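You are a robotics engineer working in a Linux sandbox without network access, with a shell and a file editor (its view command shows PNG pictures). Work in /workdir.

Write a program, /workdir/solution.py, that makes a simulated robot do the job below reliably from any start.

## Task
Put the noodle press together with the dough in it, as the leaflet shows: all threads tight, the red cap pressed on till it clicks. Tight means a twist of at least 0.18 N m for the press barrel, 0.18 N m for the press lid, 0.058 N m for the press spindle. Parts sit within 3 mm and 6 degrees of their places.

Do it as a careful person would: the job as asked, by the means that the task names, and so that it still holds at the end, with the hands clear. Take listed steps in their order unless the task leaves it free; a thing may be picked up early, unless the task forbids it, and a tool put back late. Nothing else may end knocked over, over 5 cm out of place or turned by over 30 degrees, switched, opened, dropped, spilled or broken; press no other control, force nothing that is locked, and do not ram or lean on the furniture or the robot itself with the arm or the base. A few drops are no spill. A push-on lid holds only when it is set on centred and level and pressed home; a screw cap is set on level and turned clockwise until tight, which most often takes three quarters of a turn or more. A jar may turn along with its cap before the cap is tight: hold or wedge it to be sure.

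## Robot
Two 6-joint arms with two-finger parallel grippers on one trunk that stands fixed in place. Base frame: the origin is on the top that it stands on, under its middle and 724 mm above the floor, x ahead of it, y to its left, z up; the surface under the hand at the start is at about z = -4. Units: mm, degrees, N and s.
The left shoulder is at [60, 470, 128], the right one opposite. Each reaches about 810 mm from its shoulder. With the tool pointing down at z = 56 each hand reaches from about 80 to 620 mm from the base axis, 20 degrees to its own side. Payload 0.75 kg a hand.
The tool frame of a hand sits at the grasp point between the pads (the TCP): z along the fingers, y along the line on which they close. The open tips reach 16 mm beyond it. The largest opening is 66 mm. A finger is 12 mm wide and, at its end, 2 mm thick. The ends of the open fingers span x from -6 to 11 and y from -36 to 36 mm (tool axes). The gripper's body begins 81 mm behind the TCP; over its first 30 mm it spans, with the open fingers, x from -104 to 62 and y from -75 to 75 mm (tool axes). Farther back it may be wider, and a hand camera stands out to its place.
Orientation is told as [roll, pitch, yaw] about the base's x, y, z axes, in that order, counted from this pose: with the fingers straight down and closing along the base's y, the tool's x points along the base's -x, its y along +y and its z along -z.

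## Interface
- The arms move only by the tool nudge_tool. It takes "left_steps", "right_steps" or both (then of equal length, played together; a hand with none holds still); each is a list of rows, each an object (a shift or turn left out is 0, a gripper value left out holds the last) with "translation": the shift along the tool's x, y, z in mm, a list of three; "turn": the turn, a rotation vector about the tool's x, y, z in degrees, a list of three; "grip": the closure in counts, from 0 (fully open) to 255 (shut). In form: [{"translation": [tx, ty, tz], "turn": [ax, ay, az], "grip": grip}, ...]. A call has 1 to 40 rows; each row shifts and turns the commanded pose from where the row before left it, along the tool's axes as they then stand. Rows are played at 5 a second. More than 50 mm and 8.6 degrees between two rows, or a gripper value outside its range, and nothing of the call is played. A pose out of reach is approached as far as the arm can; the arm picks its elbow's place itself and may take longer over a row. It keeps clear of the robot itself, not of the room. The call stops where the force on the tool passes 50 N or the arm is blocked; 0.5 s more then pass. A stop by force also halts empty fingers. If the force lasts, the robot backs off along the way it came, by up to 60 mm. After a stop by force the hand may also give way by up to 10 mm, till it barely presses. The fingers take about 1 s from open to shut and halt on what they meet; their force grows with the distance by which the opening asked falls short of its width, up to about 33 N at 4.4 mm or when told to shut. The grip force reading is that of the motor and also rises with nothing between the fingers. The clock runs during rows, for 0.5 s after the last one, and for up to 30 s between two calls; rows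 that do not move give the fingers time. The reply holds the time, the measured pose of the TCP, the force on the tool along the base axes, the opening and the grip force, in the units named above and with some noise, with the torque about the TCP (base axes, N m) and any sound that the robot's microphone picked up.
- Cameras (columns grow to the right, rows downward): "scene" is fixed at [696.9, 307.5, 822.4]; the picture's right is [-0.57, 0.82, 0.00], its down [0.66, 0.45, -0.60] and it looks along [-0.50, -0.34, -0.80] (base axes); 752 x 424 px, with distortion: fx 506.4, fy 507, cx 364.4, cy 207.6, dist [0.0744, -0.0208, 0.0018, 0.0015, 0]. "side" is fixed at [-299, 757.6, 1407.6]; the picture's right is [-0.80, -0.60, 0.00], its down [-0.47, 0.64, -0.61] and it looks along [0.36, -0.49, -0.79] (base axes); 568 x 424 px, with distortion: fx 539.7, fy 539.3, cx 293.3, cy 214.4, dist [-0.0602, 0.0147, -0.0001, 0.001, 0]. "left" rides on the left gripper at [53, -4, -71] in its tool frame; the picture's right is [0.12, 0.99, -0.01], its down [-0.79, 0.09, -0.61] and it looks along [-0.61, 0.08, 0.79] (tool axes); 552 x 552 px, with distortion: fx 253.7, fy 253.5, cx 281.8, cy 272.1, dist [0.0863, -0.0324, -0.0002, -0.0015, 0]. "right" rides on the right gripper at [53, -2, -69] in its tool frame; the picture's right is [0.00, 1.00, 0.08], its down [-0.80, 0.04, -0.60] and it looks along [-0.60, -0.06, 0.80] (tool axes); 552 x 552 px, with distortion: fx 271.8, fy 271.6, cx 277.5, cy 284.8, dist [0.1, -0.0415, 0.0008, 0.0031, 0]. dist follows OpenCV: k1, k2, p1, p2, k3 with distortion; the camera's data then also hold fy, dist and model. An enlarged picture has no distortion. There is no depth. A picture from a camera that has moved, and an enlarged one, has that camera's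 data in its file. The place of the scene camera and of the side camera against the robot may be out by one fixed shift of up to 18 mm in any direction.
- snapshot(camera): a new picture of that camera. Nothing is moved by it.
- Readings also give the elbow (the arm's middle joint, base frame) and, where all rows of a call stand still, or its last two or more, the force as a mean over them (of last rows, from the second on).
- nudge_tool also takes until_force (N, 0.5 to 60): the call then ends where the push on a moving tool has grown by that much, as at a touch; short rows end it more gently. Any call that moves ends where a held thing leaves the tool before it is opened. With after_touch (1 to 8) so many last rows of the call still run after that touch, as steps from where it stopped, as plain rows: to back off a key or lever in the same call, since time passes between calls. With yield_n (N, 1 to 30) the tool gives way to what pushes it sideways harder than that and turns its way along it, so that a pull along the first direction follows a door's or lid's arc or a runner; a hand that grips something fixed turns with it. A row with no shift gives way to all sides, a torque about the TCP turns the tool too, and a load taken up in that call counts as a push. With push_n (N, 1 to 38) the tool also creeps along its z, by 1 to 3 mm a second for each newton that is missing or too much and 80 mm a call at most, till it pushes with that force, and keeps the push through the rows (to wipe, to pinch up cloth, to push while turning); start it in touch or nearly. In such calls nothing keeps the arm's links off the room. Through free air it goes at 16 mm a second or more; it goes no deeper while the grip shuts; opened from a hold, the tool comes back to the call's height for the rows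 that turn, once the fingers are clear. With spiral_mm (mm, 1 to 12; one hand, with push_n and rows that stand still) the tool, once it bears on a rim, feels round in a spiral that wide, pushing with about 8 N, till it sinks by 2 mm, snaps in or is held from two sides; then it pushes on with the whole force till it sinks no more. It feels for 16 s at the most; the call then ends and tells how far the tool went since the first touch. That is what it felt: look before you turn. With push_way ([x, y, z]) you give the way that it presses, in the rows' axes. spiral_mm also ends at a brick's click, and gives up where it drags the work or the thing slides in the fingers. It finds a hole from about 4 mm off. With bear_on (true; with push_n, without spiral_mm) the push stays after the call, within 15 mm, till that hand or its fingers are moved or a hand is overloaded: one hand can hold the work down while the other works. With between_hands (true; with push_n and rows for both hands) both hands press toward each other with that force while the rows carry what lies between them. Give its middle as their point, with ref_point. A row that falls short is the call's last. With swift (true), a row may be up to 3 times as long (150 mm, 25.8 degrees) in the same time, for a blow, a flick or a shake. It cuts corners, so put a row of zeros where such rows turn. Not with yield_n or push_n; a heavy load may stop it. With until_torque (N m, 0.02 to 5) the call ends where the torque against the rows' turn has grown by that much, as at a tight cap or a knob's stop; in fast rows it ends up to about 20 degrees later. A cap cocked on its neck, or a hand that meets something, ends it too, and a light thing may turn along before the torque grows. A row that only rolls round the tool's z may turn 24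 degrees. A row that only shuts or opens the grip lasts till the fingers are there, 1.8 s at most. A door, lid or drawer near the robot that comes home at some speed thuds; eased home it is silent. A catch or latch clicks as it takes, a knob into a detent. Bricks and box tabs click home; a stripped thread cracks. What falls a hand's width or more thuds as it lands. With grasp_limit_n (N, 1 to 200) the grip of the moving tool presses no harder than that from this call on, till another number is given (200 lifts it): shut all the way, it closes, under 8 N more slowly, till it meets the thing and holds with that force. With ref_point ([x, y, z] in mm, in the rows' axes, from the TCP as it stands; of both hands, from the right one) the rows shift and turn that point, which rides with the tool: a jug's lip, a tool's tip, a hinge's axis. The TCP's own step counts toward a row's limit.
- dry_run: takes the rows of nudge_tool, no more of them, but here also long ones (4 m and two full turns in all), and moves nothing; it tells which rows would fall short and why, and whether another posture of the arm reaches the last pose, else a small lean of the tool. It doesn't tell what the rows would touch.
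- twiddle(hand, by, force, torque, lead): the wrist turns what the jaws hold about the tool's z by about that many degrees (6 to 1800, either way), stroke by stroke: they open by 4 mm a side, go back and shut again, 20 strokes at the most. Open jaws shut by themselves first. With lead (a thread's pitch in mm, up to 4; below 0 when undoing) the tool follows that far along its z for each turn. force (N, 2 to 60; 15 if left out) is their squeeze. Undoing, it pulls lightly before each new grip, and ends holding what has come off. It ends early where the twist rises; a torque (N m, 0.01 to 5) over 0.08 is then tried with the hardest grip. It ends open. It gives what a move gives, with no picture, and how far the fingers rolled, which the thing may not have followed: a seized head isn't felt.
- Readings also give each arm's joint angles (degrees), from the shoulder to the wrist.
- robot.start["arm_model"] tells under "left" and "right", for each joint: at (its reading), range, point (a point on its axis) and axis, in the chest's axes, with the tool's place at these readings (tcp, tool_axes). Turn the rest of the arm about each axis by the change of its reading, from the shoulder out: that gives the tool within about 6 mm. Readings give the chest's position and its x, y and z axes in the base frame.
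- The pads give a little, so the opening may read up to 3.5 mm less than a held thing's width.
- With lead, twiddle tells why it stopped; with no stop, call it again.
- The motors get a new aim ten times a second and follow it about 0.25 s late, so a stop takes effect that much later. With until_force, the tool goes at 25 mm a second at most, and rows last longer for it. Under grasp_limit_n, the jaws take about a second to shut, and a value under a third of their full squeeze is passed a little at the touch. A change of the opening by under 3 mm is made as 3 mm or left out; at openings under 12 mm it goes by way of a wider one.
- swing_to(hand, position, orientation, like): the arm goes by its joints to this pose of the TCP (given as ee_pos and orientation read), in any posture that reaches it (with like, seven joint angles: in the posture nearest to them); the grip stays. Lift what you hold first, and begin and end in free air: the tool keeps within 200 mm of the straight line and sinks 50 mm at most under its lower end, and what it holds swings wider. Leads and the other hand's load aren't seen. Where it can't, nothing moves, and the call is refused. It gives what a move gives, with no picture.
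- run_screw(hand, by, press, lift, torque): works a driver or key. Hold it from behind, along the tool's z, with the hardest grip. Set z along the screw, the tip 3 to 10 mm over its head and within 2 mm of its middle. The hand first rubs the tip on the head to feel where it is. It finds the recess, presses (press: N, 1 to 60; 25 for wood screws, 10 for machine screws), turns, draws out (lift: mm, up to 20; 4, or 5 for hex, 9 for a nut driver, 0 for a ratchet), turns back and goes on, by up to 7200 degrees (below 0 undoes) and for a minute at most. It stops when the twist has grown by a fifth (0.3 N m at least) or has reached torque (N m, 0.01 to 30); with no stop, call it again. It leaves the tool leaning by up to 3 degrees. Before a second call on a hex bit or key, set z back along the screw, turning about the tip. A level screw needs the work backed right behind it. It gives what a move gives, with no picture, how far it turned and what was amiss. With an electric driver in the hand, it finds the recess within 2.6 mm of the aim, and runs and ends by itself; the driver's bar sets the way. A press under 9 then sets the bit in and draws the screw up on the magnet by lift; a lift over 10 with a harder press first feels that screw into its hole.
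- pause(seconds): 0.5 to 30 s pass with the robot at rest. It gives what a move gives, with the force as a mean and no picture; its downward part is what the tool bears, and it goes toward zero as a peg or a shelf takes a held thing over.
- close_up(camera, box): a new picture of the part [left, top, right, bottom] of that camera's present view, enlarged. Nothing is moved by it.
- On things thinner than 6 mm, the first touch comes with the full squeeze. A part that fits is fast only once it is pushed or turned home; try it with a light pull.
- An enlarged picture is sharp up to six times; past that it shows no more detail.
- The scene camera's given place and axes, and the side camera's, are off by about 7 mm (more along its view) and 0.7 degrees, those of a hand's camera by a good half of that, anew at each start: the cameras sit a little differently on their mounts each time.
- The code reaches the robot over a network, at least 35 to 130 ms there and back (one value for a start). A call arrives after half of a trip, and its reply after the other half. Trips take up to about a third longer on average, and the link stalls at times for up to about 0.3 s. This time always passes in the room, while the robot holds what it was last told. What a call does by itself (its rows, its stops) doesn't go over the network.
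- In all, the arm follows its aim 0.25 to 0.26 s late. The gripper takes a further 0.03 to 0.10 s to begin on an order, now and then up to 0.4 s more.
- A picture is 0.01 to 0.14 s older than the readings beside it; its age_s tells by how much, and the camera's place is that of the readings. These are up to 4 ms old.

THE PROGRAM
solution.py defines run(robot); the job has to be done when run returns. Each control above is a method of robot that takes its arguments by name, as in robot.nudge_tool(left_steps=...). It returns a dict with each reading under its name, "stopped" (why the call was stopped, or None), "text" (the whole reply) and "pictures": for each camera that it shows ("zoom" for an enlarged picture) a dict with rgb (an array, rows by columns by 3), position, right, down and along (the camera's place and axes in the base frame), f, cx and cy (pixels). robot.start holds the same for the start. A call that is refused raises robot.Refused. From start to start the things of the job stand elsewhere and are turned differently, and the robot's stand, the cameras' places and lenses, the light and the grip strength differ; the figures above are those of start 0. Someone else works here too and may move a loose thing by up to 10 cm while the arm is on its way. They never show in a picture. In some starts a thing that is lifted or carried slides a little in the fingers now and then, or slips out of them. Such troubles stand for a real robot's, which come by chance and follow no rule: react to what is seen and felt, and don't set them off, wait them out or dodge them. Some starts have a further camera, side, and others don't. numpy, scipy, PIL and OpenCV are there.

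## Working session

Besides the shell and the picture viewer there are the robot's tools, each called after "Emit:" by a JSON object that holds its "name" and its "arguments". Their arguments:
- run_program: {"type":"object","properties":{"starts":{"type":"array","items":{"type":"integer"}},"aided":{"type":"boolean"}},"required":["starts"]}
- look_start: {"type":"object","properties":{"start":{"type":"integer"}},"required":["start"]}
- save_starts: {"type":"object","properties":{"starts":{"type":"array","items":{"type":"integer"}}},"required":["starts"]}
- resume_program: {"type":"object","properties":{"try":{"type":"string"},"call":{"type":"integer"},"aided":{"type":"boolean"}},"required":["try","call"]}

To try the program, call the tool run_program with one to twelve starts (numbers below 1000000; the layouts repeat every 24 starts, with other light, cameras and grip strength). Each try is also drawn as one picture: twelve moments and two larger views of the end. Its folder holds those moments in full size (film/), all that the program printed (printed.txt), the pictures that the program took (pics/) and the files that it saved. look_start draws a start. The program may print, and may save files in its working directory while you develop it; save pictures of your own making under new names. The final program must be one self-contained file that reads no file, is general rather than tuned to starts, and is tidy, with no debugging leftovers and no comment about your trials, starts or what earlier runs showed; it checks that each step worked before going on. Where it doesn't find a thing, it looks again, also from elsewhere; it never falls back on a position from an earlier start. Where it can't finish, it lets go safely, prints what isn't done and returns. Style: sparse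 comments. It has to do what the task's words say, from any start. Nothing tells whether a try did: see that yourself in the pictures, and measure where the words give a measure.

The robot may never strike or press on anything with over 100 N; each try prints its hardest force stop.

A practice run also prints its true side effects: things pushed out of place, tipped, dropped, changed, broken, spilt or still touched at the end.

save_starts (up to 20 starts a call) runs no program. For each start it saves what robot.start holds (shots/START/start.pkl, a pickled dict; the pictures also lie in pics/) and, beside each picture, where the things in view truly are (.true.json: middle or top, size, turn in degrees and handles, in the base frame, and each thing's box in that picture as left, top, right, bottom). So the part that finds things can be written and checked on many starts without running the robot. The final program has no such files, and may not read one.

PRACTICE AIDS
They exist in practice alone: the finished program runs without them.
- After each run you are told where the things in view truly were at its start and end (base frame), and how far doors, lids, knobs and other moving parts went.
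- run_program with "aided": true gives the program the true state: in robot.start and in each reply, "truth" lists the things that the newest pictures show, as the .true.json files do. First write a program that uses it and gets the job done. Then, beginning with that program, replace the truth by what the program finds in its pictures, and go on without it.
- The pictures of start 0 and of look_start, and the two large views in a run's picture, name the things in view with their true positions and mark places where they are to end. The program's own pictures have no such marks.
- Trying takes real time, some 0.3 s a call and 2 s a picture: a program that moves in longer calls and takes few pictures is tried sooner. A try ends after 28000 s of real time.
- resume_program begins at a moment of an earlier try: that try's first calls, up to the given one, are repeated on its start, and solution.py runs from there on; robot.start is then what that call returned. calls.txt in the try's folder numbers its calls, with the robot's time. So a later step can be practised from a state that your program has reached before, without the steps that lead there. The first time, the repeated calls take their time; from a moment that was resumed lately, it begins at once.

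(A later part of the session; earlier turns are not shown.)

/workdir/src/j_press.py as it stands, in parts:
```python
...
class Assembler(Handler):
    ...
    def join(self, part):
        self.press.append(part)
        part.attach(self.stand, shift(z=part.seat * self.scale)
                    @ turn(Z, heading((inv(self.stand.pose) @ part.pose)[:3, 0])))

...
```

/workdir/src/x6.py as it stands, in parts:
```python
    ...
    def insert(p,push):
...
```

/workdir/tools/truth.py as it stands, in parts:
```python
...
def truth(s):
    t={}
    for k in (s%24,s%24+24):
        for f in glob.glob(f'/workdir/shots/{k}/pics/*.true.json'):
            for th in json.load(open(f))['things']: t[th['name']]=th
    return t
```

```bash
cd /workdir && cat src/x_dev.py src/x11.py src/x8.py src/x10.py; cat tools/s1.py tools/s2.py tools/dev1.py tools/mont.py tools/truth.py
```

```text
# ---- dev instrumentation
import pickle,time,os,functools,traceback
np.set_printoptions(precision=2,suppress=True,linewidth=200)
LOG=open('log.txt','w'); FITS=open('fits.pkl','wb'); DEPTH=[0]; CALLS=[0]; NP=[0]; W=[None]; TRUTH={}; T0=time.time()
def log(*a): print(f'[{CALLS[0]}]'+' '*DEPTH[0],*a,file=LOG,flush=True)
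def show(x):
    if isinstance(x,(Part,Arm)): return x.name
    if isinstance(x,np.ndarray) and x.shape==(4,4): return f'<{x[:3,3].round(1)} z{(x[:2,2]*57.3).round(1)} h{heading(x[:3,0]):.0f}>'
    if isinstance(x,(float,np.floating)): return f'{x:.2f}'
    if isinstance(x,(tuple,list)): return '('+','.join(show(y) for y in x[:6])+')'
    return str(x)[:70]
def trace(cls,*names):
    for n in names:
        if not hasattr(cls,n): continue
        def mk(f,n):
            def g(self,*a,**k):
                log(n,*map(show,a)); DEPTH[0]+=1
                try: r=f(self,*a,**k)
                except Trouble as e: log('!!',e); raise
                finally: DEPTH[0]-=1
                if r is not None: log(' ->',n,show(r))
                return r
            return g
        setattr(cls,n,mk(getattr(cls,n),n))
class Spy:
    def __init__(self,r): self.r=r; self.start=r.start; self.Refused=r.Refused; self.see(r.start)
    def see(self,x):
        for t in x.get('truth') or []:
            o=TRUTH.get(t['name']); TRUTH[t['name']]=t
            if o and t['name']!='napkin' and (length(np.subtract(o['centre'],t['centre']))>1.5 or abs(wrapped(o['yaw']-t['yaw']))>2 or abs(o['tilt']-t['tilt'])>1): log('TRUE',t['name'].split()[-1],t['centre'],t['yaw'],t['tilt'],{k:v for k,v in t.items() if k not in('name','centre','size','yaw','tilt','foot_top_z','box')} or '')
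    def __getattr__(self,n):
        def f(**k):
            x=getattr(self.r,n)(**k); CALLS[0]+=1; self.see(x)
            extra=[l for l in x['text'].split('\n') if l and not l.startswith(('left_','right_','t:','chest','hardest','stops so','left joints','right joints'))] if n not in('close_up','snapshot') else []
            if extra: log('##',n,' | '.join(extra))
            return x
        return f
def true(name): return [t for n,t in TRUTH.items() if name in n][0]
def overlay(view,bodies,others,tag):
    im=np.ascontiguousarray(((view.rgb[:,:,::-1]/255.)**.8*255).astype(np.uint8))
    for b in bodies:
        for u in outline(view,b,[o for o in [*bodies,*others] if o is not b],9)[1]: cv2.circle(im,tuple(np.rint(u*16).astype(int).tolist()),15,(0,255,0),-1,cv2.LINE_AA,4)
    im=im[::-1,::-1].copy(); cv2.putText(im,f'{CALLS[0]} {tag}',(4,540),0,.7,(0,255,255),2); NP[0]+=1
    cv2.imwrite(f'o{CALLS[0]:04d}.jpg',im,[1,85])
_fr=fit_rigid
def fit_rigid(views,bodies,centre,spread,others=()):
    f=_fr(views,bodies,centre,spread,others)
    v=views[-1]; nm=lambda b:([k for k,x in globals().items() if x is b.solids] or ['?'])[0]
    pickle.dump(dict(call=CALLS[0],jpg=cv2.imencode('.jpg',v.rgb[:,:,::-1],[1,97])[1],free=cv2.imencode('.png',v.free)[1],f=v.f,c=v.centre,pose=v.pose,support=f.support,centre=centre,spread=spread,
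        first=[(nm(b),b.pose,b.scale) for b in bodies],bodies=[(nm(b),b.pose,b.scale) for b in f.bodies],others=[(nm(b),b.pose,b.scale) for b in others]),FITS); FITS.flush()
    log(f'fit s={f.support:.2f} n={f.count}',f.x*np.repeat([1,57.3],3),show(f.bodies[-1].pose)); overlay(views[-1],f.bodies,others,f'{f.support:.2f}')
    return f
_settle=Arm.settle
def settle(self,goal,point,*a,**k):
    n=CALLS[0]; r=_settle(self,goal,point,*a,**k); log('settle',r,CALLS[0]-n,self.miss(goal,point)*np.repeat([1,57.3],3)); return r
Arm.settle=settle
def state(a): r=a.reply; return f"{show(a.tool)} F{r.get(a.name+'_mean force',r[a.name+'_contact_force'])} M{r[a.name+'_moment']} gap {a.gap} {r[a.name+'_gripper_force']}N"
_glide=Arm.glide
def glide(self,goal,*a,**k):
    _glide(self,goal,*a,**k); log('glide miss',self.miss(goal,TIP)[:3],state(self))
Arm.glide=glide
_sg=Arm.set_gap
def set_gap(self,*a,**k): _sg(self,*a,**k); log('gap',show(a),state(self))
Arm.set_gap=set_gap
_mh=Watcher.measure_held
def mh(self,arm,*a):
    r=_mh(self,arm,*a); log('held',r,arm.held and show(inv(arm.tool)@arm.held.pose)); return r
Watcher.measure_held=mh
def save(w,tag):
    d=dict(w={k:v for k,v in vars(w).items() if isinstance(v,(np.ndarray,float,int))},press=[p.name for p in w.press],
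      arms=[{k:(v.name if isinstance(v,Part) else v) for k,v in vars(a).items() if k not in('robot','reply')} for a in w.arms],
      parts=[({k:v for k,v in vars(p).items() if k in('moves',)},p.anchor and (p.anchor[0].name,*p.anchor[1:])) for p in w.parts],bases=[p.base and p.base[1] for p in w.parts],
      cal=([(s[0].name,*s[1:]) for s in w.calibration.sightings],w.calibration.scale,w.calibration.board),start={k:v for k,v in START[0].items() if k!='pictures'})
    pickle.dump(d,open(f'state_{tag}.pkl','wb')); log('SAVED',tag,'call',CALLS[0],'real',round(time.time()-T0))
START=[None]
def load(cls,robot,path):
    d=pickle.load(open(path,'rb')); robot.start=START[0]=dict(d['start'],pictures={a['name']:a['lens'] for a in d['arms']}); w=cls(robot)
    vars(w).update(d['w']); w.press=[getattr(w,n) for n in d['press']]
    for a,v in zip(w.arms,d['arms']): vars(a).update(v); a.held=a.held and getattr(w,a.held)
    for p,(v,an) in zip(w.parts,d['parts']): vars(p).update(v); p.anchor=an and (getattr(w,an[0]),*an[1:])
    for p,b in zip(w.parts,d.get('bases',[])): p.base=None if b is None else (w.stand,b)
    c=w.calibration; c.sightings=[(getattr(w,s[0]),*s[1:]) for s in d['cal'][0]]; c.scale,c.board=d['cal'][1:]
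    return w
def from_truth(w):
    for a in w.arms:
        a.follow(np.linspace(a.q,np.radians([-35*a.side,0,90,0,90,0]),10)[1:],40); calibrate_mount(a); w.park(a)
    b=true('board'); w.board=shift(*b['centre'][:2])@turn(Z,b['yaw']+90)
    for p in w.parts:
        t=true(p.name); m=shift(*t['centre'])@turn(Z,t['yaw'])@(turn(X,t['tilt']) if p is w.handle else turn(Y,t['tilt']))@shift(z=-p.height*w.scale/2)
        p.put(w.arms[int(m[1,3]<0)],m)
    for a in w.arms:
        marks=sorted((w.stand,w.die,w.piston,w.lid),key=lambda p:length(p.pose[:2,3]-a.shoulder[:2])-200*(p is w.stand))[:2]
        for p,n in zip(marks,(4,2)):
            V=w.vantages(a,p); p.moves+=1
            for k in np.linspace(0,len(V)-1,n+2)[1:-1].round().astype(int) if V else []:
                w.travel(a,V[k][0]); w.locate(a,p,45 if w.calibration.doubt(a)>.02 or p.anchor[0] is not a or n==2 else 20)
        w.park(a)
    for p in w.parts:
        if p.moves==0:
            t=true(p.name); p.put(p.anchor[0],shift(*(t['centre']-w.middle(p)))@p.pose)
    log('scale',w.scale,b['size'][0]/820,'level',w.level,true('stand')['foot_top_z'])
trace(Assembler,'take','set_down','let_go','locate','grasps','locate_press','offer','regrip','stroke','screw','tighten','seated')
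def run(robot):
    START[0]=robot.start; w=Assembler(Spy(robot)); out=[]
    for a in w.arms:
        a.follow([np.radians([-35*a.side,0,90,0,90,0])],40); calibrate_mount(a)
    for a in w.arms:
        for x,y,z,yaw in((243,200,310,0),(405,220,290,180)):
            q=a.joints_for(shift(x,y*a.side,z)@turn(Z,yaw)@frame(DOWN),0); log(np.degrees(q),within_limits(q)); a.follow([q],40)
            for box in([0,0,552,552],[0,0,340,340],[212,0,552,340]):
                p=a.robot.close_up(camera=a.name,box=box)['pictures']['zoom']
                out.append(dict(h=a.name,q=a.inverse(camera_pose(p)@inv(a.given_mount),a.q[5]),gap=a.gap,png=cv2.imencode('.png',p['rgb'])[1],f=p['f'],c=(p['cx'],p['cy'])))
        w.park(a)
    a.robot.snapshot(camera='scene'); T=dict(TRUTH)
    def dump(): pickle.dump((out,{a.name:(a.errors,a.mount) for a in w.arms},w.scale,w.level,T),open('survey.pkl','wb'))
    dump(); log('real',time.time()-T0)
    b=true('board'); w.board=shift(*b['centre'][:2])@turn(Z,b['yaw']+90)
    for p in w.parts:
        t=true(p.name); m=shift(*t['centre'])@turn(Z,t['yaw'])@(turn(X,t['tilt']) if p is w.handle else turn(Y,t['tilt']))@shift(z=-p.height*w.scale/2)
        p.put(w.arms[int(m[1,3]<0)],m)
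    for a in w.arms:
        marks=sorted((w.stand,w.die,w.piston,w.lid),key=lambda p:length(p.pose[:2,3]-a.shoulder[:2])-300*(p is w.stand))[:2]
        for p,n in zip(marks,(4,2)):
            V=w.vantages(a,p)
            for k in np.linspace(0,len(V)-1,n+2)[1:-1].round().astype(int) if V else []:
                w.travel(a,V[k][0]); w.locate(a,p,45 if w.calibration.doubt(a)>.02 or p.anchor[0] is not a or n==2 else 20)
        w.park(a)
    dump(); save(w,'cal'); print('scale %.3f %.3f level %.1f'%(w.scale,b['size'][0]/820,w.level),true('stand')['foot_top_z'][0],w.calibration.misses.round(0),round(time.time()-T0))
def rep(w,k):
    a=w.right; log(k,'q5 %.1f lag %.2f z %.1f'%(np.degrees(a.q[5]),np.degrees(a.aim[5]-a.q[5]),a.tool[2,3]),a.reply['right_contact_force'],a.reply['right_moment'][2],a.reply['t'],round(time.time()-T0))
def tr(w,*ps):
    w.right.robot.snapshot(camera='scene')
    for p in (w.stand,*ps): t=true(p.name); log('T',p.name,t['centre'],t['yaw'],t['tilt'],t['foot_top_z'],'nominal %.1f'%((t['foot_top_z'][0]-true('stand')['foot_top_z'][0])/.956))
def run(robot):
    w=load(Assembler,Spy(robot),'/workdir/runs/015_start9/state_barreltight.pkl'); CALLS[0]=198; a=w.right; r=a.robot; p=w.barrel
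    a.read(r.pause(seconds=.5))
    #w.press.remove(w.die); w.join(w.die); w.stand.put(a,upright(w.stand.pose@shift(z=70))@shift(z=-70))
    def screw(p,rest):
        a.held=None; a.load=0; w.join(p)
        for k in range(8):
            w.regrip(p,max(p.seat,rest-1.8*k)+p.tips,FIRST_ROLL,6 if k==0 else 3); rep(w,'regrip')
            if w.roll_to(LAST_ROLL,15,until_torque=.1): break
            rep(w,'stroke')
        rep(w,'stop'); tr(w,p)
        w.regrip(p,p.seat+p.tips,-60,6); rep(w,'regrip'); w.roll_to(-10,2,until_torque=.3); rep(w,'tight'); tr(w,p)
        a.relax(); a.set_gap(w.opening(p)); a.glide(shift(z=50)@a.tool); w.locate_press(a); tr(w,p)
    #screw(p,69.5); save(w,'barreltight')
    spot=(240,10,w.level)
    def ferry(p): w.take(w.left,p,w.usual_hold(p)); w.set_down(w.left,spot); w.locate(w.left,p)
    p=w.dough; ferry(p); w.take(a,p,w.usual_hold(p)); w.offer(0,1.2)
    a.glide(w.carrying(p.entry-p.tips+4,0),5,free=False); log('off',show(w.offset(p))); w.let_go(a); w.join(p); w.locate_press(a); tr(w,p); save(w,'dough')
    p=w.piston; ferry(p); w.take(a,p,w.usual_hold(p)); w.offer(0,.7)
    a.glide(w.carrying(p.seat+3,0),4,free=False); log('off',show(w.offset(p))); tr(w,p); w.let_go(a,a.gap+7); w.join(p); w.locate_press(a); tr(w,p,w.dough); save(w,'piston')
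    p=w.lid; w.take(a,p,w.usual_hold(p)); w.offer(FIRST_ROLL,.7)
    a.glide(w.carrying(p.seat+3,FIRST_ROLL),3,free=False); log('off',show(w.offset(p))); tr(w,p); save(w,'lidon')
    screw(p,w.offset(p)[1]); save(w,'lid')
    p=w.spindle; w.take(a,p,w.usual_hold(p)); w.offer(FIRST_ROLL,.7); save(w,'spindleover')
    a.glide(w.carrying(p.entry-8,FIRST_ROLL),3,free=False); log('off',show(w.offset(p))); tr(w,p); w.measure_held(a); save(w,'spindleon')
def rep(w,k):
    a=w.right; log(k,'q5 %.1f lag %.2f z %.1f'%(np.degrees(a.q[5]),np.degrees(a.aim[5]-a.q[5]),a.tool[2,3]),a.reply['right_contact_force'],a.reply['right_moment'][2],a.reply['t'],round(time.time()-T0))
def tr(w,*ps):
    w.right.robot.snapshot(camera='scene')
    for p in (w.stand,*ps): t=true(p.name); log('T',p.name,t['centre'],t['yaw'],t['tilt'],t['foot_top_z'],'nominal %.1f'%((t['foot_top_z'][0]-true('stand')['foot_top_z'][0])/.956))
_tw=Assembler.twist
def twist(self,*a,**k): r=_tw(self,*a,**k); rep(self,'twist'); return r
Assembler.twist=twist
def run(robot):
    w=load(Assembler,Spy(robot),'/workdir/runs/016_start9/state_spindleon.pkl'); CALLS[0]=366; a=w.right; r=a.robot; p=w.spindle
    a.read(r.pause(seconds=.5)); a.glide(shift(z=15)@a.tool)
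    w.offer(FIRST_ROLL,.6); a.glide(w.carrying(p.entry-8,FIRST_ROLL),3,free=False); log('off',show(w.offset(p)))
    w.first_stroke(); w.tighten(p,w.screw(p)); a.held=p; w.let_go(a); w.locate_press(a); w.locate(a,p); log('off',show(w.offset(p))); w.join(p); tr(w,p); save(w,'spindle')
    p=w.handle; w.take(a,p,w.usual_hold(p)); roll=w.offer(0,.5); save(w,'handleover')
    a.glide(w.carrying(p.seat-2,roll),3,free=False); log('off',show(w.offset(p))); tr(w,p,w.spindle); w.let_go(a); w.locate_press(a); w.locate(a,p); log('off',show(w.offset(p))); w.join(p); tr(w,p); save(w,'handle')
    p=w.cap; w.take(a,p,w.usual_hold(p)); roll=w.offer(roll+90,.5); save(w,'capover')
    a.glide(w.carrying(p.entry-4,roll),3,free=False); log('off',show(w.offset(p))); tr(w,p)
    for f in (4,8,12,16,20,25,30,35):
        a.bear(f); rep(w,f'bear{f}'); log('off',show(w.offset(p))); tr(w,p)
    w.measure_held(a); w.let_go(a); w.locate_press(a); w.locate(a,p); log('off',show(w.offset(p))); tr(w,p); w.park(a)
from dev1 import *
import pickle,glob
def survey(s,calibrated=True):
    out,cal,scale,level,T=pickle.load(open(glob.glob(f'/workdir/runs/02[23]_start{s}/survey.pkl')[0],'rb')); V=[]
    for o in out:
        K=Kinematics(np.array([60,470. if o['h']=='left' else -470,128])); e,mount=cal[o['h']]; K.errors=e*calibrated
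        tool=K.true_pose(o['q']); v=View(cv2.imdecode(o['png'],1),o['f'],o['c'],tool@moved(mount,K.errors[17:])); Fingers(o['gap']).cover(v,tool)
        K.errors=e; v.good=K.true_pose(o['q'])@moved(mount,e[17:]); V.append(v)
    return V,scale,level,T
if __name__=='__main__':
    rows=[]
    for s in (48,52,58):
        V=survey(s)[0]; rows.append(np.hstack([cv2.resize(v.rgb[:,:,::-1],None,fx=.8,fy=.8,interpolation=cv2.INTER_AREA) for v in V[::3]]))
    cv2.imwrite('/workdir/v/a.jpg',np.vstack(rows)); print([(v.f,v.centre) for v in V[:3]])
from s1 import *
class W(Bench):
    def __init__(s): pass
import types
def parts():
    src=open('/workdir/src/g_world.py').read(); a=src.index('[Part("stand"'); return eval(src[a:src.index(')]\n',a)+2])
def truepose(T,p,scale,level):
    t=[t for n,t in T.items() if p.name in n][0]; z0=[t for n,t in T.items() if 'stand' in n][0]['foot_top_z'][0]
    return shift(*t['centre'])@shift(z=level-z0)@turn(Z,t['yaw'])@(turn(X,t['tilt']) if p.name=='handle' else turn(Y,t['tilt']))@shift(z=-p.height*scale/2)
def skin(solids,count=48):
    rows=[(s,i) for s in solids for i in range(len(s.a))]
    area=np.cumsum([length(s.d[i])*(s.a[i,0]+s.d[i,0]/2) for s,i in rows])
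    u=np.interp((np.arange(count)+.5)/count*area[-1],np.r_[0,area],np.arange(len(rows)+1))
    return np.array([carry(rows[int(x)][0].place,spun(rows[int(x)][0].outline_at(np.array([rows[int(x)][1]+x%1])),turn(Z,137.5*k)[None,:3,0])[0]) for k,x in enumerate(u)])
if __name__=='__main__':
    P=parts(); R={p.name:[] for p in P}
    for s in range(48,63):
        V,scale,level,T=survey(s)
        for v in V[::3]:
            L=np.log(v.rgb.astype(np.float32)+10); C=np.dstack([L[...,0]-L[...,1],L[...,2]-L[...,1],L[...,1]])
            g=level_grid(1,.05)*[80,330,0]+[320,0,level]; wood=np.median(lookup(C,v.project(g[v.shows(g)])),0)
            for p in P:
                m=truepose(T,p,scale,level)
                if v.shows(carry(m,p.cloud)).mean()<.9 or length(m[:2,3]-v.eye[:2])>330: continue
                b=likeliest(v,[[Body(p.solids,m,scale)]],level_grid(21,1.5)); f=fit_rigid([v],b,b[0].pose,[1,1,.5,.005,.005,.02])
                c=lookup(C,v.project(carry(f.bodies[0].pose,skin(p.solids)*scale)))
                R[p.name].append([*(np.mean(c,0)-wood),*c.std(0),f.support,agreement(v,f.bodies,np.zeros((1,3)),1.)[0],agreement(v,f.bodies,np.zeros((1,3)),2.)[0]])
    np.set_printoptions(precision=2,suppress=True,linewidth=200)
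    for n,r in R.items(): print(f'{n:8s}',len(r),np.mean(r,0),np.std(r,0)[:3],np.percentile(r,10,0)[6:])
from dev0 import *
import glob
for f in sorted(glob.glob('/workdir/src/[a-w]_*.py')): exec(compile(open(f).read(),f,'exec'))
def mkview(p):
    R=Rotation.from_matrix(np.array([p['right'],p['down'],p['along']]).T).as_matrix()
    return View(p['rgb'],p['f'],(p['cx'],p['cy']),frame(R,p['position']))
def draw(v,bodies,k=1.0,others=(),flip=True,gamma=0.8):
    im=cv2.resize(((v.rgb[:,:,::-1]/255.)**gamma*255).astype(np.uint8),None,fx=k,fy=k,interpolation=cv2.INTER_CUBIC)
    for b in bodies:
        for u in outline(v,b,[o for o in list(bodies)+list(others) if o is not b])[1]:
            cv2.circle(im,tuple(np.rint(((u+.5)*k-.5)*16).astype(int)),14,(0,255,0),-1,cv2.LINE_AA,4)
    return im[::-1,::-1].copy() if flip else im
def coarse(v,body,reach=150):
    P,px,n,_=outline(v,body)
    im=v.blurred(2.0); gx=cv2.Sobel(im,-1,1,0)/8; gy=cv2.Sobel(im,-1,0,1)/8
    a=(gx*gx-gy*gy).sum(2); b=(2*gx*gy).sum(2); m=(gx*gx+gy*gy).sum(2)+0.02**2
    F=cv2.GaussianBlur(np.dstack([a/m,b/m]),(0,0),2)
    g=np.arange(-reach,reach+1,3); S=np.stack(np.meshgrid(g,g),-1).reshape(-1,2)
    sel=slice(None,None,max(1,len(px)//150)); px=px[sel];n=n[sel]
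    sc=(lookup(F,px+S[:,None])*np.c_[n[:,0]**2-n[:,1]**2,2*n[:,0]*n[:,1]]).sum((1,2))
    s=S[sc.argmax()]; c=px.mean(0)
    v.pose=frame(swing(v.rays(c+s),v.rays(c))@v.pose,v.eye)
def anchor(v,body,spread=(2,2,2,.03,.03,.001),rounds=(1,.7,.4,.2,.05),mid=0):
    """move the view so that it agrees with the body"""
    B=body.pose@shift(z=mid)
    f=Fit([v],lambda x:[Body(body.solids,moved(B,x)@shift(z=-mid),body.scale)],spread,rounds=rounds)
    v.pose=body.pose@inv(f.bodies[0].pose)@v.pose
    return f
def bundle(views,bodies,solids,free,iters=6,prior=[.5]*6,fp=.5):
    """free: list of groups of (solid,vertex,coord) moving together"""
    for it in range(iters):
        wid=max(0.9,3*0.7**it)
        A=[];b=[];W=[];n=len(free)+6*len(views)
        for k,(v,body) in enumerate(zip(views,bodies)):
            P,px,nr,spot=outline(v,body,spacing=3)
            if len(P)<5: continue
            J=np.zeros((len(P),n))
            dp=lambda D:((v.project(P+1e-3*D)-px)*nr).sum(1)*1e3
            for j,e in enumerate(np.eye(3)):
                J[:,len(free)+6*k+j]=dp(e); J[:,len(free)+6*k+3+j]=dp(np.cross(e,P-body.pose[:3,3]))/50
            for j,g in enumerate(free):
                for (si,vi,c) in g:
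                    s=solids[si]; sp=spot-100*si; m=len(s.a)
                    w=np.where((sp>=0)&(sp<m),np.maximum(0,1-abs((sp-vi+m/2)%m-m/2)),0)
                    L=body.local(s,P); D=(unit(L*[1,1,0]) if type(s) is Lathe else L*[1,1,0]/abs(L[:,:2]).max(1,keepdims=True)) if c==0 else np.tile(Z,(len(P),1))
                    J[:,j]+=w*dp(D@(body.pose@s.place)[:3,:3].T*body.scale)
            at,st=v.crossings(px,nr,10)
            w=st*np.exp(-.5*(at/wid)**2); w/=w.sum(1,keepdims=True)+.25
            A.append(J);W.append(w.sum(1));b.append((w*at).sum(1))
        A=np.vstack(A);W=np.concatenate(W);b=np.concatenate(b)
        H=(A.T*W)@A+np.diag([fp]*len(free)+list(prior)*len(views))
        d=np.linalg.solve(H,A.T@b)
        for j,g in enumerate(free):
            for (si,vi,c) in g: solids[si].a[vi,c]+=d[j]
        for s in solids:
            cr=s.creases; s.__init__(s.a,s.place); s.creases=cr
        for k,(v,body) in enumerate(zip(views,bodies)):
            x=d[len(free)+6*k:][:6]/[1,1,1,50,50,50]; v.pose=body.pose@inv(moved(body.pose,x))@v.pose
    for s in solids: print([tuple(float(x) for x in np.round(a,2)) for a in s.a])
def accumulate(V,B,rr,zz,res=.15,k=4):
    r=np.arange(*rr,res);z=np.arange(*zz,res); A=np.zeros((len(z),len(r)))
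    for v,b in zip(V,B):
        im=v.blurred(.6); gx=cv2.Sobel(im,-1,1,0)/8; gy=cv2.Sobel(im,-1,0,1)/8; m=(gx*gx+gy*gy).sum(2)+0.08**2
        F=np.dstack([(gx*gx-gy*gy).sum(2)/m,(2*gx*gy).sum(2)/m])*v.free[...,None]
        for ph in np.random.rand()+np.arange(0,6.28,6.28/max(24,400//len(V))):
            o=np.array([np.cos(ph),np.sin(ph),0]); P=r[None,:,None]*o+z[:,None,None]*Z
            px=v.project(carry(b.pose,P*b.scale)); t=unit(v.project(carry(b.pose,(P+.01*np.cross(Z,o))*b.scale))-px)
            g=cv2.remap(F,np.float32(px),None,1); A+=np.maximum(0,-(g[...,0]*(t[...,0]**2-t[...,1]**2)+g[...,1]*2*t[...,0]*t[...,1])-.5*np.hypot(g[...,0],g[...,1]))
    im=cv2.resize(cv2.applyColorMap(np.uint8(255*((A-A.min())/(A.max()-A.min()))**1.3),cv2.COLORMAP_INFERNO)[::-1],None,fx=k,fy=k,interpolation=1)
    tp=lambda a,c:(int((a-r[0])/res*k+k/2),int((z[-1]-c)/res*k+k/2))
    for a in range(int(rr[0]),int(rr[1]),2): cv2.putText(im,str(a),(tp(a,0)[0]-8,im.shape[0]-8),0,.4,(255,255,255)); cv2.line(im,(tp(a,0)[0],im.shape[0]-6),(tp(a,0)[0],im.shape[0]),(255,255,255))
    for a in range(int(zz[0]),int(zz[1]),2): cv2.putText(im,'-'+str(a),(0,tp(0,a)[1]+3),0,.4,(255,255,255))
    for s in B[0].solids: cv2.polylines(im,[np.array([tp(*a) for a in s.a])],True,(0,255,0))
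    return im

def fits(run):
    import pickle
    f=open(f'/workdir/runs/{run}/fits.pkl','rb'); out=[]
    while True:
        try: d=pickle.load(f)
        except Exception: return out
        for k in('first','bodies','others'): d['n'+k]=[b[0] for b in d[k]]; d[k]=[Body(globals()[n],p,s) for n,p,s in d[k] if n!='?']
        d['view']=lambda d=d:View(cv2.imdecode(d['jpg'],1)[:,:,::-1].copy(),d['f'],d['c'],d['pose'],cv2.imdecode(d['free'],0))
        out.append(d)
import sys, cv2, numpy as np
def mont(ims, cols, out, scale=1.0, labels=None):
    ims=[cv2.imread(i) if isinstance(i,str) else i for i in ims]
    if scale!=1: ims=[cv2.resize(i,None,fx=scale,fy=scale,interpolation=cv2.INTER_AREA if scale<1 else cv2.INTER_CUBIC) for i in ims]
    h=max(i.shape[0] for i in ims); w=max(i.shape[1] for i in ims)
    rows=(len(ims)+cols-1)//cols
    M=np.zeros((rows*h,cols*w,3),np.uint8)
    for k,i in enumerate(ims):
        r,c=divmod(k,cols); M[r*h:r*h+i.shape[0],c*w:c*w+i.shape[1]]=i
        if labels: cv2.putText(M,str(labels[k]),(c*w+4,r*h+16),0,0.5,(0,255,255),1)
    cv2.imwrite(out,M)
if __name__=='__main__':
    out,cols,scale=sys.argv[1],int(sys.argv[2]),float(sys.argv[3])
    fs=sys.argv[4:]
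    mont(fs,cols,out,scale,['/'.join(f.split('/')[-3:]) for f in fs])
import json,glob
def truth(s):
    t={}
    for k in (s%24,s%24+24):
        for f in glob.glob(f'/workdir/shots/{k}/pics/*.true.json'):
            for th in json.load(open(f))['things']: t[th['name']]=th
    return t
```

```bash
cd /workdir/tools && python s1.py && python - <<'E'
import sys; sys.path.insert(0,'/workdir/tools')
from truth import *
for s in range(24):
    t=truth(s)
    print(s,' '.join(f"{n.split()[-1][:4]}({v['centre'][0]:.0f},{v['centre'][1]:.0f})" for n,v in sorted(t.items()) if any(k in n for k in('stand','die','barrel','dough','piston','lid','spindle','handle','cap','board'))))
print(list(t))
E
```

```text
[(250.6, array([263.7, 267.9])), (402.4, array([422.4, 429.2])), (402.9, array([ 89.4, 429.3]))]
0 boar(360,-31) hand(345,-275) die(240,-102) doug(354,313) stan(399,-136) barr(319,236) lid(379,137) spin(454,-255) cap(273,-237) pist(220,215)
1 boar(346,-62) hand(328,-301) die(271,133) doug(326,-157) stan(402,-17) barr(400,197) lid(500,-318) spin(443,-331) cap(287,-25) pist(240,238)
2 boar(357,-27) hand(316,-270) die(214,89) doug(482,29) stan(343,-61) barr(452,265) lid(370,-181) spin(421,-266) cap(278,153) pist(222,203)
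3 boar(317,-21) hand(290,-262) die(207,118) doug(399,310) stan(364,4) barr(353,349) lid(360,-131) spin(407,-297) cap(222,-344) pist(267,185)
4 boar(328,-2) hand(273,-245) die(186,118) doug(413,292) stan(323,31) barr(338,305) lid(372,-154) spin(395,-258) cap(163,-159) pist(206,318)
5 boar(360,-8) hand(302,-246) die(214,-124) doug(416,346) stan(393,1) barr(378,143) lid(392,-120) spin(452,-257) cap(212,135) pist(259,249)
6 boar(352,-38) hand(301,-290) die(255,-188) doug(446,140) stan(347,-27) barr(357,290) lid(504,-286) spin(422,-294) cap(279,91) pist(262,179)
7 boar(327,-3) hand(309,-241) die(287,333) doug(413,119) stan(371,-11) barr(469,328) lid(368,-152) spin(394,-260) cap(230,41) pist(177,133)
8 boar(307,-30) hand(279,-274) die(172,110) doug(434,264) stan(323,-31) barr(284,322) lid(348,-334) spin(405,-265) cap(214,-75) pist(245,173)
9 boar(342,-54) hand(300,-297) die(202,263) doug(397,318) stan(397,-45) barr(332,239) lid(435,-215) spin(445,-285) cap(219,-253) pist(203,98)
10 boar(304,17) hand(261,-224) die(180,82) doug(419,208) stan(285,361) barr(424,352) lid(395,-295) spin(370,-252) cap(202,-43) pist(156,182)
11 boar(327,12) hand(258,-221) die(266,199) doug(390,152) stan(353,27) barr(460,333) lid(331,-112) spin(364,-230) cap(203,194) pist(229,309)
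12 boar(322,-57) hand(292,-289) die(169,258) doug(337,-124) stan(293,-21) barr(447,264) lid(415,-115) spin(401,-283) cap(187,-180) pist(268,248)
13 boar(356,-13) hand(315,-261) die(259,89) doug(376,332) stan(386,43) barr(424,232) lid(403,-164) spin(431,-245) cap(209,58) pist(256,316)
14 boar(324,-28) hand(295,-263) die(215,39) doug(278,199) stan(341,41) barr(390,251) lid(311,-157) spin(386,-262) cap(187,-169) pist(228,212)
15 boar(310,-10) hand(279,-245) die(250,-126) doug(321,243) stan(317,23) barr(424,321) lid(351,-194) spin(386,-262) cap(156,-98) pist(225,306)
16 boar(343,-3) hand(319,-253) die(261,-18) doug(438,-47) stan(373,63) barr(286,374) lid(486,-306) spin(427,-264) cap(303,-123) pist(179,56)
17 boar(328,-38) hand(293,-282) die(192,281) doug(352,256) stan(390,29) barr(303,344) lid(435,174) spin(396,-299) cap(230,-97) pist(181,48)
18 boar(334,11) hand(314,-238) die(184,223) doug(441,334) stan(307,4) barr(298,140) lid(471,-110) spin(424,-229) cap(267,-197) pist(248,202)
19 boar(349,-35) hand(314,-287) die(191,168) doug(362,-83) stan(311,29) barr(451,301) lid(502,-327) spin(444,-308) cap(207,-152) pist(256,298)
20 boar(269,-6) hand(255,-249) die(131,56) doug(331,169) stan(321,12) barr(295,299) lid(384,-295) spin(347,-233) cap(116,127) pist(232,176)
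21 boar(314,-1) hand(247,-222) die(228,264) doug(433,350) stan(359,-29) barr(432,233) lid(379,-169) spin(362,-265) cap(242,-136) pist(237,363)
22 boar(353,-33) hand(350,-278) die(186,228) doug(332,187) stan(370,15) barr(414,325) lid(447,-154) spin(457,-265) cap(198,52) pist(244,14)
23 boar(364,-72) hand(310,-295) die(266,83) doug(436,268) stan(381,-54) barr(513,216) lid(394,-370) spin(441,-331) cap(251,-164) pist(265,268)
['noodle press stand', 'brass noodle die', 'noodle dough', 'white piston', 'black cross handle', 'press barrel', 'press lid', 'press spindle', 'red end cap', 'beech board', 'noodle press leaflet']
```

View /workdir/v/a.jpg

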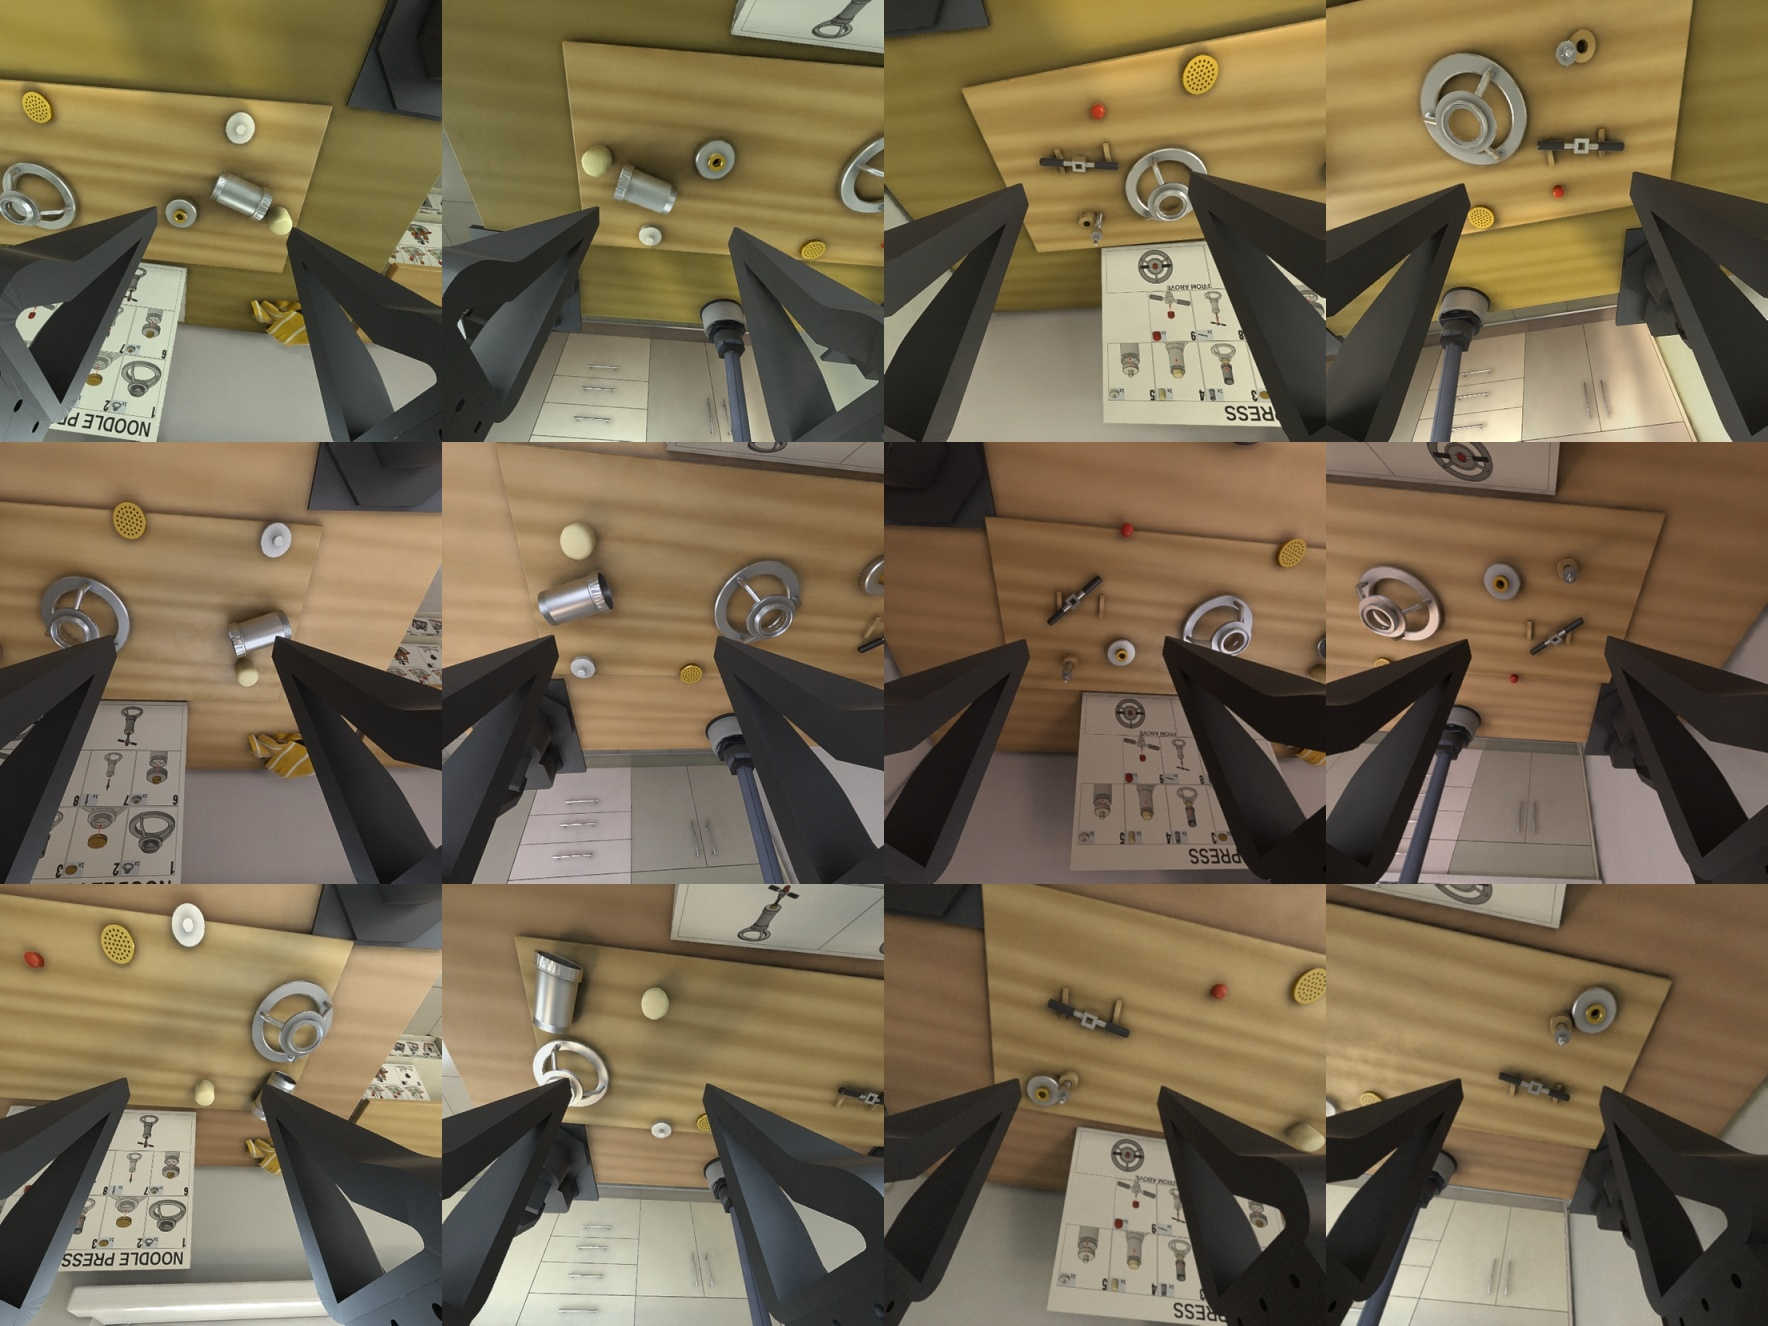

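```bash
cd /workdir/tools && python - <<'E'
from truth import *
for s in range(24):
    t=truth(s); z=t['noodle press stand']['foot_top_z'][0]
    h=t['black cross handle']; b=t['beech board']; sp=t['press spindle']; l=t.get('noodle press leaflet'); br=t['press barrel']
    print(s,'handle',round(h['centre'][2]-z,1),h['yaw'],h['tilt'],'| sp',round(sp['foot_top_z'][0]-z,1),sp['tilt'],'| board',b['size'][0],round(b['yaw']+90,1),'| leaf',l and (l['centre'],l['size'],l['yaw'],l['tilt']),'| barrel',br['yaw'],br['tilt'])
E
```

```text
0 handle 14.0 83.0 15 | sp 0.0 0 | board 771.0 4.0 | leaf ([632.0, -47.0, 128.0], [420.0, 193.0, 265.0], -87.0, 0) | barrel -105.0 93
1 handle 14.0 -85.0 15 | sp 0.0 0 | board 778.0 5.0 | leaf ([633.0, -38.0, 125.0], [420.0, 193.0, 265.0], -83.0, 0) | barrel 72.0 93
2 handle 14.0 90.0 15 | sp 0.0 0 | board 796.0 0.0 | leaf ([621.0, -42.0, 133.0], [420.0, 193.0, 265.0], -90.0, 0) | barrel -63.0 93
3 handle 14.0 102.0 15 | sp 0.0 0 | board 772.0 1.0 | leaf ([610.0, -58.0, 132.0], [420.0, 193.0, 265.0], -91.0, 0) | barrel 49.0 93
4 handle 11.0 -49.0 12 | sp 0.0 0 | board 766.0 -3.0 | leaf ([591.0, -29.0, 127.0], [420.0, 193.0, 265.0], -93.0, 0) | barrel 108.0 93
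5 handle 14.0 94.0 15 | sp 0.0 0 | board 777.0 -2.0 | leaf ([631.0, -40.0, 126.0], [420.0, 193.0, 265.0], -92.0, 0) | barrel -2.0 93
6 handle 12.0 105.0 17 | sp 0.0 0 | board 790.0 3.0 | leaf ([617.0, -40.0, 126.0], [420.0, 193.0, 265.0], -87.0, 0) | barrel -47.0 93
7 handle 11.0 115.0 14 | sp 0.0 0 | board 774.0 1.0 | leaf ([592.0, -10.0, 124.0], [420.0, 193.0, 265.0], -89.0, 0) | barrel 9.0 94
8 handle 14.0 93.0 15 | sp 0.0 0 | board 793.0 3.0 | leaf ([597.0, 33.0, 126.0], [420.0, 193.0, 265.0], -85.0, 0) | barrel -25.0 93
9 handle 14.0 89.0 15 | sp 0.0 0 | board 784.0 4.0 | leaf ([621.0, -53.0, 132.0], [420.0, 193.0, 265.0], -88.0, 0) | barrel 65.0 93
10 handle 15.0 77.0 15 | sp 0.0 0 | board 803.0 -4.0 | leaf ([586.0, -24.0, 126.0], [420.0, 193.0, 265.0], -92.0, 0) | barrel 159.0 93
11 handle 14.0 -97.0 15 | sp 0.0 0 | board 786.0 -7.0 | leaf ([615.0, -29.0, 124.0], [420.0, 193.0, 265.0], -95.0, 0) | barrel 41.0 93
12 handle 14.0 -88.0 15 | sp 0.0 0 | board 757.0 2.0 | leaf ([601.0, -23.0, 131.0], [420.0, 193.0, 265.0], -89.0, 0) | barrel -73.0 93
13 handle 14.0 100.0 15 | sp 0.0 0 | board 763.0 2.0 | leaf ([626.0, -26.0, 124.0], [420.0, 193.0, 265.0], -88.0, 0) | barrel 106.0 93
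14 handle 14.0 94.0 15 | sp 0.0 0 | board 759.0 -1.0 | leaf ([593.0, -38.0, 126.0], [420.0, 193.0, 265.0], -90.0, 0) | barrel 3.0 93
15 handle 13.0 -87.0 15 | sp 0.0 0 | board 764.0 -1.0 | leaf ([579.0, -54.0, 132.0], [420.0, 193.0, 265.0], -92.0, 0) | barrel -38.0 93
16 handle 14.0 92.0 15 | sp 0.0 0 | board 788.0 5.0 | leaf ([624.0, 4.0, 132.0], [420.0, 193.0, 265.0], -86.0, 0) | barrel -173.0 93
17 handle 14.0 -89.0 15 | sp 0.0 0 | board 796.0 1.0 | leaf ([602.0, -58.0, 131.0], [420.0, 193.0, 265.0], -88.0, 0) | barrel -41.0 90
18 handle 14.0 79.0 15 | sp 0.0 0 | board 773.0 7.0 | leaf ([612.0, 43.0, 133.0], [420.0, 193.0, 265.0], -83.0, 0) | barrel 19.0 93
19 handle 14.0 -78.0 15 | sp 0.0 0 | board 777.0 3.0 | leaf ([613.0, -36.0, 125.0], [420.0, 193.0, 265.0], -87.0, 0) | barrel -76.0 93
20 handle 14.0 -94.0 15 | sp 0.0 0 | board 769.0 4.0 | leaf ([535.0, 3.0, 127.0], [420.0, 193.0, 265.0], -86.0, 0) | barrel -91.0 93
21 handle 14.0 81.0 15 | sp 0.0 0 | board 778.0 -7.0 | leaf ([581.0, -63.0, 127.0], [420.0, 193.0, 265.0], -97.0, 0) | barrel 97.0 93
22 handle 15.0 96.0 15 | sp 0.0 0 | board 817.0 7.0 | leaf ([621.0, -1.0, 126.0], [420.0, 193.0, 265.0], -83.0, 0) | barrel 36.0 93
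23 handle 14.0 78.0 15 | sp 0.0 0 | board 782.0 -1.0 | leaf ([628.0, -90.0, 123.0], [420.0, 193.0, 265.0], -91.0, 0) | barrel -70.0 90
```

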